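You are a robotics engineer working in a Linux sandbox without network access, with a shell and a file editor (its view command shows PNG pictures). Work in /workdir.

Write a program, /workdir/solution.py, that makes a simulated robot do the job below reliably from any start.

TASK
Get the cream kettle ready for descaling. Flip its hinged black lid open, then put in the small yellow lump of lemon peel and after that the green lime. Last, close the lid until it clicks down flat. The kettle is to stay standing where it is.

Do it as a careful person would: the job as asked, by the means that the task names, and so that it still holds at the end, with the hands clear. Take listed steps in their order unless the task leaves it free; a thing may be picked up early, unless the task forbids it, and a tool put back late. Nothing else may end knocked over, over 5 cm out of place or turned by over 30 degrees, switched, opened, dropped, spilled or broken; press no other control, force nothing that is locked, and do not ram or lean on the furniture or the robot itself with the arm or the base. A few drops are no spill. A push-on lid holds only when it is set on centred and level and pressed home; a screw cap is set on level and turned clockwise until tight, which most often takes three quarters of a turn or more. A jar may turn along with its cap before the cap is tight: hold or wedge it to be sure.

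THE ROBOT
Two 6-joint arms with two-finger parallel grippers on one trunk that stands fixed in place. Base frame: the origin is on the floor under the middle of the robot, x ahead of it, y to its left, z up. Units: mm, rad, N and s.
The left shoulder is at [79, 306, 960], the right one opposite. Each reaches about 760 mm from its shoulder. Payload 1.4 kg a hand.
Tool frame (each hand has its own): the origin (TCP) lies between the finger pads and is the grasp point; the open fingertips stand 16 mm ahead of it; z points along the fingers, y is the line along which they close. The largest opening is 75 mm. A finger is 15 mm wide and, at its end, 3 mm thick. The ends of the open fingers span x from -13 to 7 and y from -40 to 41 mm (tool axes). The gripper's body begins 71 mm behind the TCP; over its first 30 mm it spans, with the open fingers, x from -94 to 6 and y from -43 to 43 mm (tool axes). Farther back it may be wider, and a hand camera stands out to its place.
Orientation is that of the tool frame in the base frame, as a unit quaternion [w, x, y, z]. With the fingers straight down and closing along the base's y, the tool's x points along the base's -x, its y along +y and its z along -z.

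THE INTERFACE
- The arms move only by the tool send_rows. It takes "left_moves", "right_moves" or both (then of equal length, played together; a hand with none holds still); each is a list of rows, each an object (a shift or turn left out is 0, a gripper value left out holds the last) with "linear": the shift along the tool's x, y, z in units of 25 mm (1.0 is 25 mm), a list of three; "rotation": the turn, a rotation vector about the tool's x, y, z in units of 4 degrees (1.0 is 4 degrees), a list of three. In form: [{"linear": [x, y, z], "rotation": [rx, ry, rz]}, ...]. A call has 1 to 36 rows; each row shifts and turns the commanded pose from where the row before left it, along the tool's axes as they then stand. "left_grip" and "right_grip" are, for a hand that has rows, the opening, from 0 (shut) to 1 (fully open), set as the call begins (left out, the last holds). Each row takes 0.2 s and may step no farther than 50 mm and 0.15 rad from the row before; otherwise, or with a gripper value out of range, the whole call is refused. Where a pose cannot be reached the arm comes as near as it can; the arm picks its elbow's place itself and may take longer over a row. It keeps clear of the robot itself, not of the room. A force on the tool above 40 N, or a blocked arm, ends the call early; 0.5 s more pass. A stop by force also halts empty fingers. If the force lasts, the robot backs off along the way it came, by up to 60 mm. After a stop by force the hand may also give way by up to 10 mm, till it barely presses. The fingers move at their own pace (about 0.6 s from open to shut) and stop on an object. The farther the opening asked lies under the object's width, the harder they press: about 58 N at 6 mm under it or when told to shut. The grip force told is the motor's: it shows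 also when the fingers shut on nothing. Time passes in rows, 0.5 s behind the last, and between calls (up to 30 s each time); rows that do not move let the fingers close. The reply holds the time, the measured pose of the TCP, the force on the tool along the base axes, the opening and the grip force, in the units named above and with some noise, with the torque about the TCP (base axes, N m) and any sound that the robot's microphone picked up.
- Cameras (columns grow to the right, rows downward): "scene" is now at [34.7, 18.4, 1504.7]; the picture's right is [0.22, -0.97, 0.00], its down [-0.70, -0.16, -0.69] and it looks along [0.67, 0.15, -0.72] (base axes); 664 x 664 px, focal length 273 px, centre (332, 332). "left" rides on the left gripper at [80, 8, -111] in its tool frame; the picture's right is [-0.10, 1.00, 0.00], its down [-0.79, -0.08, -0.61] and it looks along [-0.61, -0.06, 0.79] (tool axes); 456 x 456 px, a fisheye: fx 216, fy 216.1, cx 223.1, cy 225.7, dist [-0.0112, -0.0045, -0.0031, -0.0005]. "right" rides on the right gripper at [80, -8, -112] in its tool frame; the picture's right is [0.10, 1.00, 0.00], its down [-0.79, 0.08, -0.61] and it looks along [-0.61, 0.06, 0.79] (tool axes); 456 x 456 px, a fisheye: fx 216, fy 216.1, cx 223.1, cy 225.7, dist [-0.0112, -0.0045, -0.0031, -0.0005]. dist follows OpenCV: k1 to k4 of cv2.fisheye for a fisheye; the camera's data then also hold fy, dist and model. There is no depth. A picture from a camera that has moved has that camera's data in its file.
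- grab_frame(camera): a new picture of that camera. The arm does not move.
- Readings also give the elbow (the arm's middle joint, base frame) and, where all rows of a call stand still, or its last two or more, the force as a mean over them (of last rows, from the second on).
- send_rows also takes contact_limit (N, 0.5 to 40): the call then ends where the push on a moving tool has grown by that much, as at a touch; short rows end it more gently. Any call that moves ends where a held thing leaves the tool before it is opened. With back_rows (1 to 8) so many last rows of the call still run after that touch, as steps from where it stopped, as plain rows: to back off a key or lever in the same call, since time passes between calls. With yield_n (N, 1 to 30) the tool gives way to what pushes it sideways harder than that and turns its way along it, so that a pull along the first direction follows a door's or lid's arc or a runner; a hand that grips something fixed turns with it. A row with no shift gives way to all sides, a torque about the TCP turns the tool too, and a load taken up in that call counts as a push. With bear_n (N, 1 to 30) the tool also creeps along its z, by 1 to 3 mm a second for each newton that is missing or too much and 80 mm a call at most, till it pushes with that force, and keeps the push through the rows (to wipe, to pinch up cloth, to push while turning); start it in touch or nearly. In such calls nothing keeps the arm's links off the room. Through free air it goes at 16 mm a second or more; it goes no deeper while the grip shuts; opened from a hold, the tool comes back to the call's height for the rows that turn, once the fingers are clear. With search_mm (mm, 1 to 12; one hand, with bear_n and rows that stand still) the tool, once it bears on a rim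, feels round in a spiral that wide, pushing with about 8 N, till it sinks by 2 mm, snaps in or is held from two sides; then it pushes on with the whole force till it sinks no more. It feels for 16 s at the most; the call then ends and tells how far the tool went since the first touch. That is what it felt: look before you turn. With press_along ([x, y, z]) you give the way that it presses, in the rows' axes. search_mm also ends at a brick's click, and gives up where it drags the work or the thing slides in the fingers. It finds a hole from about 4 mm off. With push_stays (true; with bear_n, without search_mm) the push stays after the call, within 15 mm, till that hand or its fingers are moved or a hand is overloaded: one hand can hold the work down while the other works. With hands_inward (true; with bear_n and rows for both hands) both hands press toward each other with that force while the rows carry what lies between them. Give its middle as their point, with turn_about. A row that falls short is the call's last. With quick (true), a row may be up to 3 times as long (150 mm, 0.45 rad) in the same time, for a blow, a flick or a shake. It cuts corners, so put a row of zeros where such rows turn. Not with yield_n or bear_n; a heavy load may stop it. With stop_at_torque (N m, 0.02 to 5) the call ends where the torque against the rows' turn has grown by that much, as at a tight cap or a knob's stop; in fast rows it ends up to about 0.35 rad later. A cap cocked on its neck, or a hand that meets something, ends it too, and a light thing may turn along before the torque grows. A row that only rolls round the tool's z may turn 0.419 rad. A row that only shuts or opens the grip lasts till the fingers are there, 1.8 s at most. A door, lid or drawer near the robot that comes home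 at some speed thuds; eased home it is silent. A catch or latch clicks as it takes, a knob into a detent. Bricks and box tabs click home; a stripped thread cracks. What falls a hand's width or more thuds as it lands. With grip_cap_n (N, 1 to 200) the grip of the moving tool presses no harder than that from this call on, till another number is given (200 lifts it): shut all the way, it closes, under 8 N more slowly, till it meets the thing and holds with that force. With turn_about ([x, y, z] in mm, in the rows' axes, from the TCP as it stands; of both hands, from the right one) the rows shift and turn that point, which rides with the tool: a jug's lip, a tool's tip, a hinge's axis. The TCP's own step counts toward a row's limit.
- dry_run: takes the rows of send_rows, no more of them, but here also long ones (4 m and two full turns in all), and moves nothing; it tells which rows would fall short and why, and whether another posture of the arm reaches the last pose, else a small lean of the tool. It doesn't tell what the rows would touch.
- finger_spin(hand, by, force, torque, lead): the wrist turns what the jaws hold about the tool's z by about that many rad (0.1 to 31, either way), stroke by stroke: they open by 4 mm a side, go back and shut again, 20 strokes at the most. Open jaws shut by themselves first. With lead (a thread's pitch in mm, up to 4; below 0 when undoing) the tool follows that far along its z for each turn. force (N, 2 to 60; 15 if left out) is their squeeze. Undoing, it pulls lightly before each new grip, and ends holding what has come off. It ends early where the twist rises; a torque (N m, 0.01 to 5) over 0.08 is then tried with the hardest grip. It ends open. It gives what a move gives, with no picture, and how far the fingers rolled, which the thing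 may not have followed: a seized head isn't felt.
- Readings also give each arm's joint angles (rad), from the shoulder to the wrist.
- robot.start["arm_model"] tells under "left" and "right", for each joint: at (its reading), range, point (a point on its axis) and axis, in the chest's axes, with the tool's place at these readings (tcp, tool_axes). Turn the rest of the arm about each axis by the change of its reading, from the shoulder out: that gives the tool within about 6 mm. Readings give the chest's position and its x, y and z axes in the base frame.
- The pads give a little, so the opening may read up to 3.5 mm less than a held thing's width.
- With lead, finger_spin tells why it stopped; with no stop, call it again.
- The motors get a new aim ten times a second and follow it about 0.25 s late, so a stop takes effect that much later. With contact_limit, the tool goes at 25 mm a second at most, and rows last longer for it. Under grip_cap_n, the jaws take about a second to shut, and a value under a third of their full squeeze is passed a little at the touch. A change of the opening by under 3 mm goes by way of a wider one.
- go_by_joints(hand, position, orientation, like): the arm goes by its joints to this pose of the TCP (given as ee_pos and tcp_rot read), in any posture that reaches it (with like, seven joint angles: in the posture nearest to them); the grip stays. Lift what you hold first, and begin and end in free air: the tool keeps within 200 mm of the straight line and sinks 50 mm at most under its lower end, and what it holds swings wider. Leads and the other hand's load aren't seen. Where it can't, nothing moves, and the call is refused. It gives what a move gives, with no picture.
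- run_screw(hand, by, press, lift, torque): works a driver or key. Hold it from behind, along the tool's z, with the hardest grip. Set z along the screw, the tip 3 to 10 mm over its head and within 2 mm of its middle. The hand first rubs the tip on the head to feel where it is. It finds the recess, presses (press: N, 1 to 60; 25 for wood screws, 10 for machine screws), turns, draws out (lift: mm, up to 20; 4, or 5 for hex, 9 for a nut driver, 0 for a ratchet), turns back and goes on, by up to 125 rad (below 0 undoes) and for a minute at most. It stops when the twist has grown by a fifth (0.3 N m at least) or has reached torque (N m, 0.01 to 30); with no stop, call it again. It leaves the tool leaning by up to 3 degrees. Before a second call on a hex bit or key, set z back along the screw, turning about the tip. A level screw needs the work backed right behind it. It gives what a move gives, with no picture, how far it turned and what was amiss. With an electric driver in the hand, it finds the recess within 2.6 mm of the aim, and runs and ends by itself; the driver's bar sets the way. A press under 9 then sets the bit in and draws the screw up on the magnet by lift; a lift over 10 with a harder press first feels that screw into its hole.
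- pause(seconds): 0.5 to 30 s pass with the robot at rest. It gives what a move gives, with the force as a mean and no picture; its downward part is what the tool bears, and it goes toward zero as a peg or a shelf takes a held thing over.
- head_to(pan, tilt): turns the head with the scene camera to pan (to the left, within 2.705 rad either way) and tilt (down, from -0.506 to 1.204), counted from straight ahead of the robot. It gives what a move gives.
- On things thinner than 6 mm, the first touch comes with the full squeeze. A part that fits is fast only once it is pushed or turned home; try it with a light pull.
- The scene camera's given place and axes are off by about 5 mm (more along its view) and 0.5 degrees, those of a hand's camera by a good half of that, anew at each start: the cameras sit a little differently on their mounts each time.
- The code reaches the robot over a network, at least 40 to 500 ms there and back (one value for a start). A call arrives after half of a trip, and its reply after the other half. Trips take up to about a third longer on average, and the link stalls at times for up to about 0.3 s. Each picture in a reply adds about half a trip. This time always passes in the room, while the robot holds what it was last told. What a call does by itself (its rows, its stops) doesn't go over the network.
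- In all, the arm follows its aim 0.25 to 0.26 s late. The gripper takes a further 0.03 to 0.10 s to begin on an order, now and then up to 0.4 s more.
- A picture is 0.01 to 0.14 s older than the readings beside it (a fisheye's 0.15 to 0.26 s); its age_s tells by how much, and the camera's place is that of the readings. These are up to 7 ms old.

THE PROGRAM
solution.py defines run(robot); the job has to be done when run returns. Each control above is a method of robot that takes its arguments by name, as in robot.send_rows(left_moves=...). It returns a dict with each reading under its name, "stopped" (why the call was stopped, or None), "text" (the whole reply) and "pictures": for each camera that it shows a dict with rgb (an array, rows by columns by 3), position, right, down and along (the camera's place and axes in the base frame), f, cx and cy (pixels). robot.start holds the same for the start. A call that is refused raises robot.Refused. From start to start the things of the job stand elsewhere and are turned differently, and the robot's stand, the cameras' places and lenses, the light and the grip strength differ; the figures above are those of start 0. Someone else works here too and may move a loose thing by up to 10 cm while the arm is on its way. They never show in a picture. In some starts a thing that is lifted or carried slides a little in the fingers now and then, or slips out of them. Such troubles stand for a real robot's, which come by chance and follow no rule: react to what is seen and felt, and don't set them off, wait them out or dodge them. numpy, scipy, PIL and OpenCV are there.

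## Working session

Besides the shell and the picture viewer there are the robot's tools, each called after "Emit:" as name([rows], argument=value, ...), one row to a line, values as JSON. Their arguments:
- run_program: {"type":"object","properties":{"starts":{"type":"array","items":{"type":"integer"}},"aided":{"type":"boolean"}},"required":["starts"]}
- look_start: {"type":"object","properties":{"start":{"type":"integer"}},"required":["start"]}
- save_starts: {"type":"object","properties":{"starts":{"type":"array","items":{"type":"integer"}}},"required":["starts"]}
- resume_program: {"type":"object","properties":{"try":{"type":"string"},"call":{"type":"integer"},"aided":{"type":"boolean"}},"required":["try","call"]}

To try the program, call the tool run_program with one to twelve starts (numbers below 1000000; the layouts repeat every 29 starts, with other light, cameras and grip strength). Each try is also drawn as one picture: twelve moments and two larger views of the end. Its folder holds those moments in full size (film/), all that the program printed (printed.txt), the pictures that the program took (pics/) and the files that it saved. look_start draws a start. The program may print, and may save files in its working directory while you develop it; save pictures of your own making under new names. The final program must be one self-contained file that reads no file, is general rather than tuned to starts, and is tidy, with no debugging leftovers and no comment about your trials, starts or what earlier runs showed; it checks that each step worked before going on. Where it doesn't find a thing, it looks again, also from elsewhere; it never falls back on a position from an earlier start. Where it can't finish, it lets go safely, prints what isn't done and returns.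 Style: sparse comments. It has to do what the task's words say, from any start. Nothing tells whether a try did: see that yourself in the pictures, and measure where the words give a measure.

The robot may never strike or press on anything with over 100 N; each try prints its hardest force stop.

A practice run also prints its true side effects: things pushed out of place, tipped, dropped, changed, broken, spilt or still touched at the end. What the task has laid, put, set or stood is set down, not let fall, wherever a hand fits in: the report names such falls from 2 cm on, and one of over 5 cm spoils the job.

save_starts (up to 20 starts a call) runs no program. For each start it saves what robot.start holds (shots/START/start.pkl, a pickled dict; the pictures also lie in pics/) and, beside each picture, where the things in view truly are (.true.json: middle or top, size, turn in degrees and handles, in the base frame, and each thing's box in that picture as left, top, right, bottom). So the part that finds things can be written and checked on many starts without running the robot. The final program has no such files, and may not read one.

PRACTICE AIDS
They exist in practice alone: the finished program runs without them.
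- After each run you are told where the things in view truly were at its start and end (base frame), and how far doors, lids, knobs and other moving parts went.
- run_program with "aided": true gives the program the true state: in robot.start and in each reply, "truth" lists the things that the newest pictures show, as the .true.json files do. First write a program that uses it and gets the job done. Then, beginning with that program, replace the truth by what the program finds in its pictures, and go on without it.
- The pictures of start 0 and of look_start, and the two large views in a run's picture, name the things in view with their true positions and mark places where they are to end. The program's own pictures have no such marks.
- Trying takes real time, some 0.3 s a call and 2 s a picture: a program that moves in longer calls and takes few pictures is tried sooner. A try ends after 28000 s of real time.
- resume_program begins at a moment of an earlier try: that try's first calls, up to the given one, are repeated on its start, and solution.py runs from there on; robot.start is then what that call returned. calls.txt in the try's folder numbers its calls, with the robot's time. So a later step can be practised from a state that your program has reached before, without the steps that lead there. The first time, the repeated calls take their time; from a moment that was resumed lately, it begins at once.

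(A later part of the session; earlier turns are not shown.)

```bash
cd /workdir && ls -la . src dev && cat build.sh && wc -l src/*.py && cat src/a_head.py
```

```text
.:
total 124
drwxr-xr-x   9 agent agent  4096 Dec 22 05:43 .
drwxr-xr-x  22 root  root   4096 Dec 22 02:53 ..
-rwxr-xr-x   1 agent agent   618 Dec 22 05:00 build.sh
drwxr-xr-x   2 agent agent  4096 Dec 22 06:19 dev
drwxr-xr-x   2 agent agent  4096 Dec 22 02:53 pics
drwxr-xr-x  16 agent agent  4096 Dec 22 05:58 runs
drwxr-xr-x 111 agent agent  4096 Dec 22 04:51 shots
-rw-r--r--   1 agent agent 78662 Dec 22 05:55 solution.py
drwxr-xr-x   2 agent agent  4096 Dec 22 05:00 src
drwxr-xr-x   2 agent agent  4096 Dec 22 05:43 src_v1
drwxr-xr-x   3 agent agent  4096 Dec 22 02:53 start0

dev:
total 13828
drwxr-xr-x 2 agent agent    4096 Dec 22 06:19 .
drwxr-xr-x 9 agent agent    4096 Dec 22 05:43 ..
-rw-r--r-- 1 agent agent    4461 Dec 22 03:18 base.py
-rw-r--r-- 1 agent agent    2898 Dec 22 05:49 bundle.py
-rw-r--r-- 1 agent agent     793 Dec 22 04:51 crops.py
-rw-r--r-- 1 agent agent    1151 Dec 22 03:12 e1.py
-rw-r--r-- 1 agent agent    1104 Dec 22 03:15 e2.py
-rw-r--r-- 1 agent agent    1222 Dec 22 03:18 e3.py
-rw-r--r-- 1 agent agent     453 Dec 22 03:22 e4.py
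-rw-r--r-- 1 agent agent    1769 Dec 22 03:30 e5.py
-rw-r--r-- 1 agent agent    1784 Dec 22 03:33 e6.py
-rw-r--r-- 1 agent agent     714 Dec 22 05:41 finger.pkl
-rw-r--r-- 1 agent agent    3718 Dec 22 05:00 hook.py
-rw-r--r-- 1 agent agent    1427 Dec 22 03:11 kin.py
-rw-r--r-- 1 agent agent    1637 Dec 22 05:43 lib.py
-rw-r--r-- 1 agent agent 3895788 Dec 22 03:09 m0.png
-rw-r--r-- 1 agent agent 3938119 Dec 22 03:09 m1.png
-rw-r--r-- 1 agent agent 1709889 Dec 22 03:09 m2.png
-rw-r--r-- 1 agent agent     733 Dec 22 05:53 m5.pkl
-rw-r--r-- 1 agent agent     575 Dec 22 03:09 mont.py
-rw-r--r-- 1 agent agent   10617 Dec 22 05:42 mounts.pkl
-rw-r--r-- 1 agent agent     674 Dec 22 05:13 mv.py
-rw-r--r-- 1 agent agent     861 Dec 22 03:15 o1.py
-rw-r--r-- 1 agent agent    1220 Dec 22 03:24 o2.py
-rw-r--r-- 1 agent agent    1773 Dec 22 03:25 plan0.py
-rw-r--r-- 1 agent agent    9368 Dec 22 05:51 poses.pkl
-rw-r--r-- 1 agent agent    2079 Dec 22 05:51 shape.pkl
-rw-r--r-- 1 agent agent    3211 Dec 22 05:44 shape.py
-rw-r--r-- 1 agent agent     758 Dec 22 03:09 summ.py
-rw-r--r-- 1 agent agent     483 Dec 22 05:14 t1.py
-rw-r--r-- 1 agent agent    1200 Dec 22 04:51 t_col.py
-rw-r--r-- 1 agent agent     600 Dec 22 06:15 t_drop.py
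-rw-r--r-- 1 agent agent    1368 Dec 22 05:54 t_fruit.py
-rw-r--r-- 1 agent agent     992 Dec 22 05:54 t_fruit2.py
-rw-r--r-- 1 agent agent    2508 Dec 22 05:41 t_mount.py
-rw-r--r-- 1 agent agent    2376 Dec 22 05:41 t_mount2.py
-rw-r--r-- 1 agent agent    1221 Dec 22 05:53 t_mount3.py
-rw-r--r-- 1 agent agent     291 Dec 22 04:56 t_one.py
-rw-r--r-- 1 agent agent    1881 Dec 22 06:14 t_plan.py
-rw-r--r-- 1 agent agent    1752 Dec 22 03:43 t_scene.py
-rw-r--r-- 1 agent agent    1019 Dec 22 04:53 t_scene2.py
-rw-r--r-- 1 agent agent    1030 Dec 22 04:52 t_things.py
-rw-r--r-- 1 agent agent     563 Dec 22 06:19 t_two.py
-rw-r--r-- 1 agent agent     666 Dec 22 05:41 t_v2.py
-rw-r--r-- 1 agent agent     339 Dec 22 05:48 t_v3.py
-rw-r--r-- 1 agent agent    1205 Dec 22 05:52 t_v4.py
-rw-r--r-- 1 agent agent     632 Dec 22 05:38 t_views.py
-rw-r--r-- 1 agent agent   23829 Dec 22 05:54 truecam.pkl
-rw-r--r-- 1 agent agent 2367369 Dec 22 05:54 v.png
-rw-r--r-- 1 agent agent     724 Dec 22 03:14 view.py
-rw-r--r-- 1 agent agent    1813 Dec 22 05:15 x_collect.py
-rw-r--r-- 1 agent agent     593 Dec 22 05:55 x_park.py
-rw-r--r-- 1 agent agent 1997515 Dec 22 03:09 z.png
-rw-r--r-- 1 agent agent     603 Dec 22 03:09 zoom.py

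src:
total 92
drwxr-xr-x 2 agent agent  4096 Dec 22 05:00 .
drwxr-xr-x 9 agent agent  4096 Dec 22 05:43 ..
-rw-r--r-- 1 agent agent  2590 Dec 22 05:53 a_head.py
-rw-r--r-- 1 agent agent  6328 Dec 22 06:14 b2_things.py
-rw-r--r-- 1 agent agent 19792 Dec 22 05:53 b_vision.py
-rw-r--r-- 1 agent agent 22205 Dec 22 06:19 c_plan.py
-rw-r--r-- 1 agent agent  5668 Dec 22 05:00 d_arm.py
-rw-r--r-- 1 agent agent 18434 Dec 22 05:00 e_job.py
#!/bin/bash
# build.sh [final | VERBOSE LOOKS [extra.py]]
cd /workdir
python3 - "$@" <<'PY'
import sys,re
parts=[open('src/'+f).read().strip('\n') for f in ('a_head.py','b_vision.py','b2_things.py','c_plan.py','d_arm.py','e_job.py')]
s='\n\n\n'.join(parts)+'\n'
if sys.argv[1:2]==['final']:
    s=''.join(l for l in s.splitlines(True) if '#DEV' not in l)
else:
    a=sys.argv[1:]+['0','0']
    if len(sys.argv)>3: s+='\n'+open(sys.argv[3]).read()
    s+=open('dev/hook.py').read()+f'VERBOSE={a[0]}\nLOOKS={a[1]}\n'
open('solution.py','w').write(s);compile(s,'solution.py','exec');print(len(s.splitlines()),'lines')
PY
   87 src/a_head.py
  110 src/b2_things.py
  380 src/b_vision.py
  432 src/c_plan.py
  116 src/d_arm.py
  406 src/e_job.py
 1531 total
"""Open the kettle's lid, put in the lemon peel and then the lime, and close the lid."""
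import itertools

import cv2
import numpy as np
from scipy.spatial.transform import Rotation

# Lengths are in mm and angles in rad.
DEG = np.pi / 180
UP = np.array([0.0, 0.0, 1.0])
COUNTER = 914.0

# The kettle in its own frame: origin under the body's axis, x toward the handle.
HINGE = np.array([61.7, 0.0, 200.0])
KNOB = np.array([-12.8, 0.0, 223.0])
RIM = 198.0
LID_OPEN = 82 * DEG
WALL = np.array([[12, 77.2], [30, 78], [80, 72.6], [115, 68.5], [150, 65], [RIM, 59.1]])
HANDLE = np.insert([[60, 178.5], [80, 180.9], [100, 181.6], [112.7, 174.9], [119.8, 165.3], [122.5, 151.4], [123.4, 130],
                    [124.8, 105], [126.5, 80], [125.1, 63], [114.9, 50.5], [100.6, 44.6], [78.5, 40.2]], 1, 0, axis=1)
HANDLE_RADIUS = 11.3
SWITCH = np.array([[38, -66, 22], [58, -101, 22]], float)


class Trouble(Exception):
    """A step went wrong and may be tried again."""


def unit(v):
    v = np.asarray(v, float)
    return v / np.linalg.norm(v, axis=-1, keepdims=True)


def norm(v):
    return np.linalg.norm(v, axis=-1)


def turn(vector):
    return Rotation.from_rotvec(vector).as_matrix()


def turn_of(matrix):
    return Rotation.from_matrix(matrix).as_rotvec()


def about(axis, angle):
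    """Rotation matrices about axis 0, 1 or 2, for any array of angles."""
    angle = np.asarray(angle, float)
    i, j = (axis + 1) % 3, (axis + 2) % 3
    out = np.zeros(angle.shape + (3, 3))
    out[..., axis, axis] = 1
    out[..., i, i] = out[..., j, j] = np.cos(angle)
    out[..., j, i] = np.sin(angle)
    out[..., i, j] = -np.sin(angle)
    return out


def apply(matrix, v):
    return (matrix @ np.asarray(v, float)[..., None])[..., 0]


def grid(*ranges):
    return [g.ravel() for g in np.meshgrid(*[np.asarray(r, float) for r in ranges], indexing="ij")]


def ring(radius, z, x=0.0, n=48):
    a = np.arange(n) * 2 * np.pi / n
    return np.stack([x + radius * np.cos(a), radius * np.sin(a), np.full(n, float(z))], -1)


def swung(points, angle):
    """Where points of the shut lid are when it stands open by that angle."""
    return HINGE + apply(about(1, angle), np.asarray(points, float) - HINGE)


class Kettle:
    def __init__(self, foot, yaw, lid=0.0):
        self.foot, self.yaw, self.lid = np.asarray(foot, float), float(yaw), float(lid)
        self.axes = about(2, yaw)

    def to_base(self, points):
        return self.foot + np.asarray(points, float) @ self.axes.T

    def to_own(self, points):
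        return (np.asarray(points, float) - self.foot) @ self.axes
```

```bash
cd /workdir && cat src/b_vision.py
```

```text
# ---------------------------------------------------------------- pictures

class Picture:
    def __init__(self, data):
        self.rgb = np.asarray(data["rgb"])[..., :3].astype(np.float32)
        gray = self.rgb.mean(-1)
        self.position = np.array(data["position"], float)
        axes = np.array([data["right"], data["down"], data["along"]], float).T
        self.axes = Rotation.from_matrix(axes).as_matrix()
        self.focal = np.array([data["f"], data.get("fy", data["f"])], float)
        self.centre = np.array([data["cx"], data["cy"]], float)
        self.dist = data.get("dist")
        self.usable = np.zeros(gray.shape, np.uint8)
        if self.dist is None:
            self.usable[3:-3, 3:-3] = 1
        else:
            size = gray.shape[0]
            cv2.circle(self.usable, (size // 2, size // 2), size // 2 - 8, 1, -1)
        pale = self.rgb[(self.rgb.min(-1) > 0.7 * self.rgb.max(-1)) & (gray > np.percentile(gray, 60))]
        cast = np.median(pale / pale.mean(-1, keepdims=True), 0) if len(pale) > 500 else np.ones(3)
        self.balanced = (self.rgb / cast).astype(np.float32)
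        self.white = np.percentile(gray, 90)
        # Anything coloured counts as light, so that only black things are dark.
        colourful = cv2.GaussianBlur(self.balanced, (0, 0), 0.7)
        self.light = gray + np.clip(np.ptp(colourful, axis=-1) - 8, 0, None)
        self.tones = np.dstack([self.light, np.clip(colourful[..., :2].min(-1) - colourful[..., 2], -12, 48)])

    def hide(self, centres, radii):
        """Marks what lies behind these balls as not to be used."""
        local = (centres - self.position) @ self.axes
        for pixel, place, radius in zip(self.pixels(local), local, radii):
            if place[2] > 0.3 * norm(place) and norm(place) > 1.5 * radius:
                size = 1.15 * self.focal[0] * radius / (place[2] if self.dist is None else norm(place))
                cv2.circle(self.usable, tuple(int(v) for v in pixel), int(size + 2), 0, -1)

    def stretch(self, angle):
        k, t = self.dist, angle * angle
        return 1 + t * (k[0] + t * (k[1] + t * (k[2] + t * k[3])))

    def pixels(self, local):
        """Pixels of points given in the camera's own axes."""
        if self.dist is None:
            scale = 1 / np.maximum(local[..., 2], 1e-3)
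        else:
            off = np.hypot(local[..., 0], local[..., 1]) + 1e-9
            angle = np.minimum(np.arctan2(off, local[..., 2]), 1.6)
            scale = angle * self.stretch(angle) / off
        return self.centre + self.focal * local[..., :2] * scale[..., None]

    def project(self, points):
        return self.pixels((np.asarray(points, float) - self.position) @ self.axes)

    def rays(self, pixels):
        flat = (np.asarray(pixels, float) - self.centre) / self.focal
        if self.dist is None:
            return unit(np.concatenate([flat, np.ones_like(flat[..., :1])], -1)) @ self.axes.T
        off = norm(flat)[..., None] + 1e-9
        angle = off
        for _ in range(6):
            angle = off / self.stretch(angle)
        return np.concatenate([flat / off * np.sin(angle), np.cos(angle)], -1) @ self.axes.T

    def on_level(self, pixels, z):
        rays = self.rays(pixels)
        return self.position + rays * ((z - self.position[2]) / np.minimum(rays[..., 2:], -1e-3))


def sample(image, pixels):
    flat = np.asarray(pixels, np.float32).reshape(-1, 2)
    padded = np.zeros((-(-len(flat) // 256) * 256, 2), np.float32)
    padded[:len(flat)] = flat
    values = cv2.remap(image, padded.reshape(-1, 256, 2), None, cv2.INTER_LINEAR)
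    return values.reshape((-1,) + image.shape[2:])[:len(flat)].reshape(pixels.shape[:-1] + image.shape[2:])


# Edges of a finger (tool frame, y from its pad outward), and the shifts that a hand's camera may have on its mount.
FINGER_EDGES = np.concatenate([np.linspace(*edge) for edge in (
    ([8.2, 23, -53.4], [8.2, 7.3, -16], 16), ([8.2, 6.1, -12], [8.2, 1.7, 13], 8), ([-10, 0, 10], [-39, 0, -34], 16))]
).reshape(-1, 2, 3)
MOUNT_SHIFTS = np.stack(grid(*[range(-9, 10)] * 3), -1)


def match_fingers(picture, p, axes, opening):
    """For each shift of the camera, how well the fingers' edges lie on the picture's."""
    pairs = p + np.concatenate([(FINGER_EDGES + [0, opening / 2, 0]) * [1, way, 1] for way in (1, -1)]) @ axes.T
    normals = np.repeat(unit(np.diff(picture.project(pairs), axis=1))[..., ::-1] * [1, -1], 2, 1)
    pixels = picture.project(pairs - (MOUNT_SHIFTS @ axes.T)[:, None, None])
    a, b = (sample(picture.light, pixels + way * normals) for way in (1.2, -1.2))
    return np.minimum(np.abs(a - b) / (a + b + 25) / 0.25, 1).mean((1, 2))


# ---------------------------------------------------------------- seeing the kettle

def wall_at(z):
    return np.interp(z, WALL[:, 0], WALL[:, 1])


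def on_wall(bearing, z):
    return np.stack(np.broadcast_arrays(wall_at(z) * np.cos(bearing), wall_at(z) * np.sin(bearing), z), -1)


def lid_cloud():
    profile = ((52.7, 193.7), (58.9, 199.7), (58.4, 201.9), (55, 204), (40, 207.3), (20, 210), (2, 211.4))
    points = np.concatenate([ring(r, z, n=72) for r, z in profile])
    points[:, 0] = np.maximum(points[:, 0], -41.8)
    return points


def gauge_edge():
    """The frame of the water gauge, and the ways out of it."""
    z, across = np.arange(41, 146, 9.2), np.array([-8, -3, 3, 8])
    edges = [(12, z, [1, 0, 0]), (-12, z, [-1, 0, 0]), (across, 36.3, -UP), (across, 146.3, UP)]
    points = [on_wall(-102 * DEG + aside / wall_at(z), z) for aside, z, _ in edges]
    return np.concatenate(points), np.concatenate([np.tile(edge[2], (len(p), 1)) for edge, p in zip(edges, points)])


SPOUT = 59.4 + 19 * np.exp(-(np.arange(-180, 180, 5) / 16.6) ** 2)
LIP_LINE = ring(SPOUT, 194, n=72)
MOUTH_CLOUD = np.concatenate([LIP_LINE, ring(SPOUT, RIM, n=72)])
LID_CLOUD = lid_cloud()
HEAD_CLOUD = np.concatenate([ring(r, z, KNOB[0], 24) for r, z in ((9.6, 219), (11.7, 222.2), (11.7, 225.4), (9.8, 227))])
NECK_CLOUD = np.concatenate([ring(5.3, z, KNOB[0], 16) for z in (210, 222)])
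PIN_CLOUD = HINGE + np.concatenate([ring(3.2, y, n=12) for y in (-13.8, 13.8)])[:, [0, 2, 1]]
BASE_CLOUD = np.concatenate([ring(76, 0), ring(76, 11)])
PADDLE_CLOUD = np.array(list(itertools.product((97, 125), (-11.7, 11.7), (21, 26)))) @ about(2, -60 * DEG).T
GAUGE_EDGE = gauge_edge()
MOUTH, LID, HEAD, NECK, PIN, BASE, PADDLE, GRIP, GAUGE, SEAM, LIP, SIDE = range(12)


def behind_body(points, eye):
    steps = points[:, None] + unit(eye - points)[:, None] * np.arange(5, 260, 6)[:, None]
    return ((norm(steps[..., :2]) < wall_at(steps[..., 2]) - 1) & (steps[..., 2] < RIM - 3)).any(1)


def resampled(line, at):
    return np.stack([np.interp(at, np.arange(len(line)), column) for column in line.T], -1)


def kettle_outline(eye, lid):
    """Points on the kettle's edges as seen from eye (kettle frame), the ways from dark to light there, and their parts."""
    ahead = unit([0, 0, 170] - eye)
    across = unit(np.cross(ahead, UP))
    view = np.array([across, np.cross(ahead, across), ahead])

    def flat(points):
        local = (points - eye) @ view.T
        return (500 * local[:, :2] / np.maximum(local[:, 2:], 10)).astype(np.float32)

    def convex(cloud, spacing):
        hull = cloud[cv2.convexHull(flat(cloud), returnPoints=False)[:, 0]]
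        closed = np.vstack([hull, hull[:1]])
        along = np.concatenate([[0], np.cumsum(norm(np.diff(flat(closed), axis=0)))]) * norm(cloud.mean(0) - eye) / 500
        at = np.interp(np.arange(spacing / 2, along[-1], spacing), along, np.arange(len(along)))
        points = resampled(closed, at)
        out = unit(np.cross(np.diff(closed, axis=0)[at.astype(int)], points - eye))
        return points, out * np.sign(np.sum(out * (points - cloud.mean(0)), -1))[:, None], flat(hull)

    def facing(points, out, least=0.25):
        front = np.sum(unit(points[:, :2]) * unit(eye[:2] - points[:, :2]), -1) > least
        return points[front], np.broadcast_to(out, points.shape)[front]

    parts = [convex(*c) for c in ((MOUTH_CLOUD, 6), (swung(LID_CLOUD, lid), 5), (swung(HEAD_CLOUD, lid), 2.5),
                                  (swung(NECK_CLOUD, lid), 2.5), (PIN_CLOUD, 4), (BASE_CLOUD, 8), (PADDLE_CLOUD, 5))]
    hulls = [part[2] for part in parts[:BASE]]
    parts = [part[:2] for part in parts]

    spine = resampled(HANDLE, np.arange(0.4, len(HANDLE) - 1.3, 0.34))
    side = unit(np.cross(np.gradient(spine, axis=0), spine - eye))
    side = np.vstack([side, -side])
    parts.append((np.vstack([spine, spine]) + HANDLE_RADIUS * side, side))

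    parts += [facing(*GAUGE_EDGE, 0.4), facing(ring(75, 11.2, n=60), UP), facing(LIP_LINE, -UP, 0.1)]
    z = np.arange(16, RIM - 12, 5.0)
    taper = (wall_at(z + 4) - wall_at(z - 4)) / 8
    aside = np.arccos(np.clip((wall_at(z) + taper * (eye[2] - z)) / norm(eye[:2]), -1, 1))
    sides = np.concatenate([on_wall(np.arctan2(eye[1], eye[0]) + way * aside, z) for way in (1, -1)])
    sides = sides[(sides[:, 2] < 160) | (sides[:, 0] > -35)]
    parts.append((sides, -unit(sides * [1, 1, 0])))

    kept = []
    for part, (points, out) in enumerate(parts):
        probe = points + 1.5 * out
        keep = ~behind_body(probe, eye) | (part in (GAUGE, SIDE))
        keep &= (norm(np.cross(unit(probe - eye)[:, None], spine - eye)) > HANDLE_RADIUS).all(1)
        for other, hull in enumerate(hulls):
            if other != part and (other, part) != (MOUTH, LIP):
                keep &= np.array([cv2.pointPolygonTest(hull, (x, y), False) < 0 for x, y in flat(probe).tolist()], bool)
        if part == BASE:
            keep &= points[:, 2] < 2
        if part == MOUTH:
            keep &= (points[:, 2] > RIM - 1) & (norm(eye) > 550)
        kept.append((points[keep], out[keep], np.full(keep.sum(), part)))
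    return [np.concatenate(k) for k in zip(*kept)]


def rise(inner, outer, part):
    """The step between two tones: from dark to light, or onto the cream body from anything else."""
    light, yellow = np.moveaxis(outer - inner, -1, 0)
    return np.where(part == SIDE, np.abs(light) + 5 * yellow, np.where(part == LIP, 0.8 * light + 4 * yellow, light))


def clearness(inner, outer, part):
    return rise(inner, outer, part) / (inner[..., 0] + outer[..., 0] + 25) / np.where(part >= LIP, 0.22, 0.32)


def contrast(picture, pixels, normals, part, reach):
    """How well the pixels lie on edges, each from -0.65 to 0.75."""
    inner, outer = (sample(picture.tones, pixels + way * normals) for way in (-reach, reach))
    return (clearness(inner, outer, part).clip(-0.4, 1) - 0.25) * sample(picture.usable, pixels)


def edge_offsets(picture, pixels, normals, part, reach):
    """Offset along each normal to the best edge, and that edge's weight."""
    steps = np.arange(-reach - 2, reach + 2.01, 0.5)
    along = normals[:, None, ::-1] * [1, -1]
    line = pixels[:, None] + normals[:, None] * steps[:, None]
    profile = sample(picture.tones, line + np.array([-1, 0, 1])[:, None, None, None] * along).mean(0)
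    slope = rise(profile[:, 2:-6], profile[:, 6:-2], part[:, None])
    strength = clearness(profile[:, :-8], profile[:, 8:], part[:, None])
    steps = steps[4:-4]
    peak = np.zeros(slope.shape, bool)
    peak[:, 1:-1] = (slope[:, 1:-1] >= slope[:, 2:]) & (slope[:, 1:-1] > slope[:, :-2])
    best = np.argmax(peak * strength.clip(0, 1.3) * (1 - 0.5 * (steps / reach) ** 2), 1).clip(1, len(steps) - 2)
    rows = np.arange(len(best))
    low, mid, high = (slope[rows, best + k] for k in (-1, 0, 1))
    fine = np.clip(0.25 * (low - high) / np.minimum(low - 2 * mid + high, -1e-3), -0.25, 0.25)
    return steps[best] + fine, strength[rows, best].clip(0, 1) * peak[rows, best]


class KettleFit:
    """Where a picture shows the kettle: x is a shift, a turn about a pivot (base axes) and a change of the lid's angle."""

    def __init__(self, picture, kettle, pivot, spread, x=(0,) * 7):
        self.picture, self.kettle, self.pivot = picture, kettle, np.asarray(pivot, float)
        self.spread, self.x = np.asarray(spread, float), np.array(x, float)
        self.quality = 0.0

    @property
    def lid(self):
        return self.kettle.lid + self.x[6]

    def found(self):
        return Kettle((self.kettle.foot + self.x[:3]) * [1, 1, 0] + COUNTER * UP, self.kettle.yaw + self.x[5], self.lid)

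    def place(self, points, x):
        return self.pivot + x[:3] + (self.kettle.to_base(points) - self.pivot) @ turn(x[3:6]).T

    def outline(self, x):
        eye = self.kettle.to_own(self.pivot + (self.picture.position - self.pivot - x[:3]) @ turn(x[3:6]))
        points, out, part = kettle_outline(eye, self.kettle.lid + x[6])
        pixels = self.picture.project(self.place(points, x))
        normals = unit(self.picture.project(self.place(points + out, x)) - pixels)
        seen = sample(self.picture.usable, pixels) > 0
        return points[seen], part[seen], pixels[seen], normals[seen]

    def swings(self, span, count):
        """First guesses for a hand's camera: the outline turned about the eye and moved nearer or farther."""
        points, part, _, normals = self.outline(self.x)
        eye, axes = self.picture.position, self.picture.axes
        local = (self.place(points, self.x) - eye) @ axes
        middle = local.mean(0)
        pan, tilt, roll, farther = grid(*[np.arange(-span, span + 1e-6, 1.2 * DEG)] * 2, np.arange(-2, 3) * 3 * DEG,
                                        np.arange(-2, 3) * 0.045)
        turns = turn(np.stack([pan, tilt, 0 * pan], -1)) @ turn(roll[:, None] * unit(middle))
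        scores = -2 * (pan ** 2 + tilt ** 2 + roll ** 2) / span ** 2
        for rows in np.array_split(np.arange(len(pan)), 16):
            pixels = self.picture.pixels((local[::2] + farther[rows, None, None] * middle) @ np.swapaxes(turns[rows], 1, 2))
            scores[rows] += 2 * contrast(self.picture, pixels, normals[::2], part[::2], 3.5).sum(1)
        guesses = []
        for _ in range(count):
            best = np.argmax(scores)
            scores[np.hypot(pan - pan[best], tilt - tilt[best]) + 0.3 * np.abs(farther - farther[best]) < 1.5 * DEG] = -np.inf
            swing = axes @ turns[best] @ axes.T
            shift = eye + swing @ (self.pivot + self.x[:3] - eye + farther[best] * axes @ middle) - self.pivot
            guesses.append(np.concatenate([shift, turn_of(swing @ turn(self.x[3:6])), self.x[6:]]))
        return guesses

    def fitter(self):
        """A function that slides the outline, as it is now, from a guess onto the picture's edges."""
        start = self.x
        points, part, pixels, normals = self.outline(start)
        on_lid = np.isin(part, (LID, HEAD, NECK))

        def pixels_at(x):
            return self.picture.project(self.place(np.where(on_lid[:, None], swung(points, x[6] - start[6]), points), x))

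        slopes = np.stack([np.sum((pixels_at(start + step) - pixels) * normals, -1) / step.sum()
                           for step in np.diag([1, 1, 1, 0.005, 0.005, 0.005, 0.005])], -1)

        def slide(x, reaches):
            for reach in reaches:
                offsets, weights = edge_offsets(self.picture, pixels_at(x), normals, part, reach)
                change = np.zeros(7)
                for _ in range(6):
                    miss = offsets - slopes @ change
                    w = weights / (1 + (miss / (0.25 * reach + 0.3)) ** 2) ** 2 / 2
                    change = np.linalg.solve(slopes.T @ (slopes * w[:, None]) + np.diag(self.spread ** -2.0),
                                             slopes.T @ (w * offsets) - x / self.spread ** 2)
                x = x + change
            hits = np.minimum(2.5 * weights, 1) / (1 + (miss / 1.3) ** 4)
            self.debug = (points, part, pixels_at(x), normals, miss, weights)  #DEV
            return (hits.sum() - 0.5 * np.sum((x / self.spread) ** 2)) / max(len(hits), 60), x

        return slide, slopes

    def refine(self, reaches):
        for reach in reaches:
            self.quality, self.x = self.fitter()[0](self.x, [reach, reach])
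        return self

    def search(self, wide):
        """Tries several guesses, then random ones round the best."""
        slide, _ = self.fitter()
        guesses = [self.x] + self.swings(11 * DEG, 6) if wide else [self.x]
        self.x = max((slide(x, [6, 5, 4, 3, 2]) for x in guesses), key=lambda tried: tried[0])[1]
        rng = np.random.default_rng(0)
        for jump in (6.0, 4.5, 3.0):
            slide, slopes = self.fitter()
            scatter = np.linalg.inv(slopes.T @ slopes * 6 / len(slopes) / jump ** 2 + np.diag(self.spread ** -2.0))
            guesses = [self.x, *rng.multivariate_normal(self.x, scatter, 20)]
            self.x = max((slide(x, [5, 4, 3, 2]) for x in guesses), key=lambda tried: tried[0])[1]
        return self.refine([2])

    def find_lid(self):
        """Takes the lid's angle that suits the picture best."""
        angles = np.linspace(0, LID_OPEN, 28)
        outlines = [self.outline(np.append(self.x[:6], angle - self.kettle.lid)) for angle in angles]
        scores = [contrast(self.picture, pixels, normals, part, 2.0).sum() for _, part, pixels, normals in outlines]
        self.kettle = Kettle(self.kettle.foot, self.kettle.yaw, angles[np.argmax(scores)])
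        self.x[6] = 0
        return self


def likely_stands(picture, foot, yaws, lids, shifts, tolerance):
    """A kettle for each yaw and lid, shifted to suit the picture; the best comes first."""
    guesses = []
    for yaw, lid in itertools.product(yaws, lids):
        guess = Kettle(foot, yaw, lid)
        points, out, part = kettle_outline(guess.to_own(picture.position), lid)
        normals = unit(picture.project(guess.to_base(points + out)) - picture.project(guess.to_base(points)))
        sums = contrast(picture, picture.project(guess.to_base(points) + shifts[:, None]), normals, part, tolerance).sum(1)
        guesses.append((-sums.max(), Kettle(foot + shifts[np.argmax(sums)], yaw, lid)))
    return [guess for _, guess in sorted(guesses, key=lambda guess: guess[0])]


def fit_from_head(picture, near):
    shifts = np.stack(grid(range(-8, 9, 2), range(-8, 9, 2), [-4, 0, 4]), -1)
    guess = likely_stands(picture, near.foot, near.yaw + np.arange(-9, 10, 2) * DEG, [near.lid], shifts, 1.8)[0]
    fit = KettleFit(picture, guess, guess.foot, [30, 30, 3, 0.006, 0.006, 0.3, 1e-4])
    fit.refine([2.5, 2, 2]).find_lid().spread[6] = 0.05
    return fit.refine([2, 2])


def find_kettle(picture):
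    """Searches the head camera's picture for the dark mouth over the pale body over the dark base."""
    feet = np.stack(grid(range(280, 820, 6), range(-450, 451, 6), [COUNTER]), -1)
    facing = about(2, np.arctan2(*(picture.position - feet)[:, 1::-1].T))

    def light_at(radius, z):
        return sample(picture.light, picture.project(feet[:, None] + apply(facing[:, None], ring(radius, z)[np.arange(-8, 9, 2)])))

    def darker(a, b):
        return np.clip((b - a) / (a + b + 25) / 0.3, -0.4, 1).mean(1)

    score = (darker(light_at(50, RIM), light_at(61, RIM - 14)) + darker(light_at(25, RIM), light_at(70, 100))
             + np.minimum(darker(light_at(76, 5), light_at(78, 25)), darker(light_at(76, 5), light_at(90, 0))))
    shifts = np.stack(grid(range(-24, 25, 4), range(-24, 25, 4), [0]), -1)
    fits = []
    for _ in range(3):
        foot = feet[np.argmax(score)]
        score[norm(feet - foot) < 30] = -9
        guesses = likely_stands(picture, foot, np.arange(0, 360, 7.5) * DEG, (0, LID_OPEN), shifts, 3.0)
        for _ in range(3):
            fits.append(fit_from_head(picture, guesses[0]))
            guesses = [guess for guess in guesses if np.cos(guess.yaw - guesses[0].yaw) < 0.9]
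        if any(fit.quality > 0.7 for fit in fits):
            break
    return max(fits, key=lambda fit: fit.quality)
```

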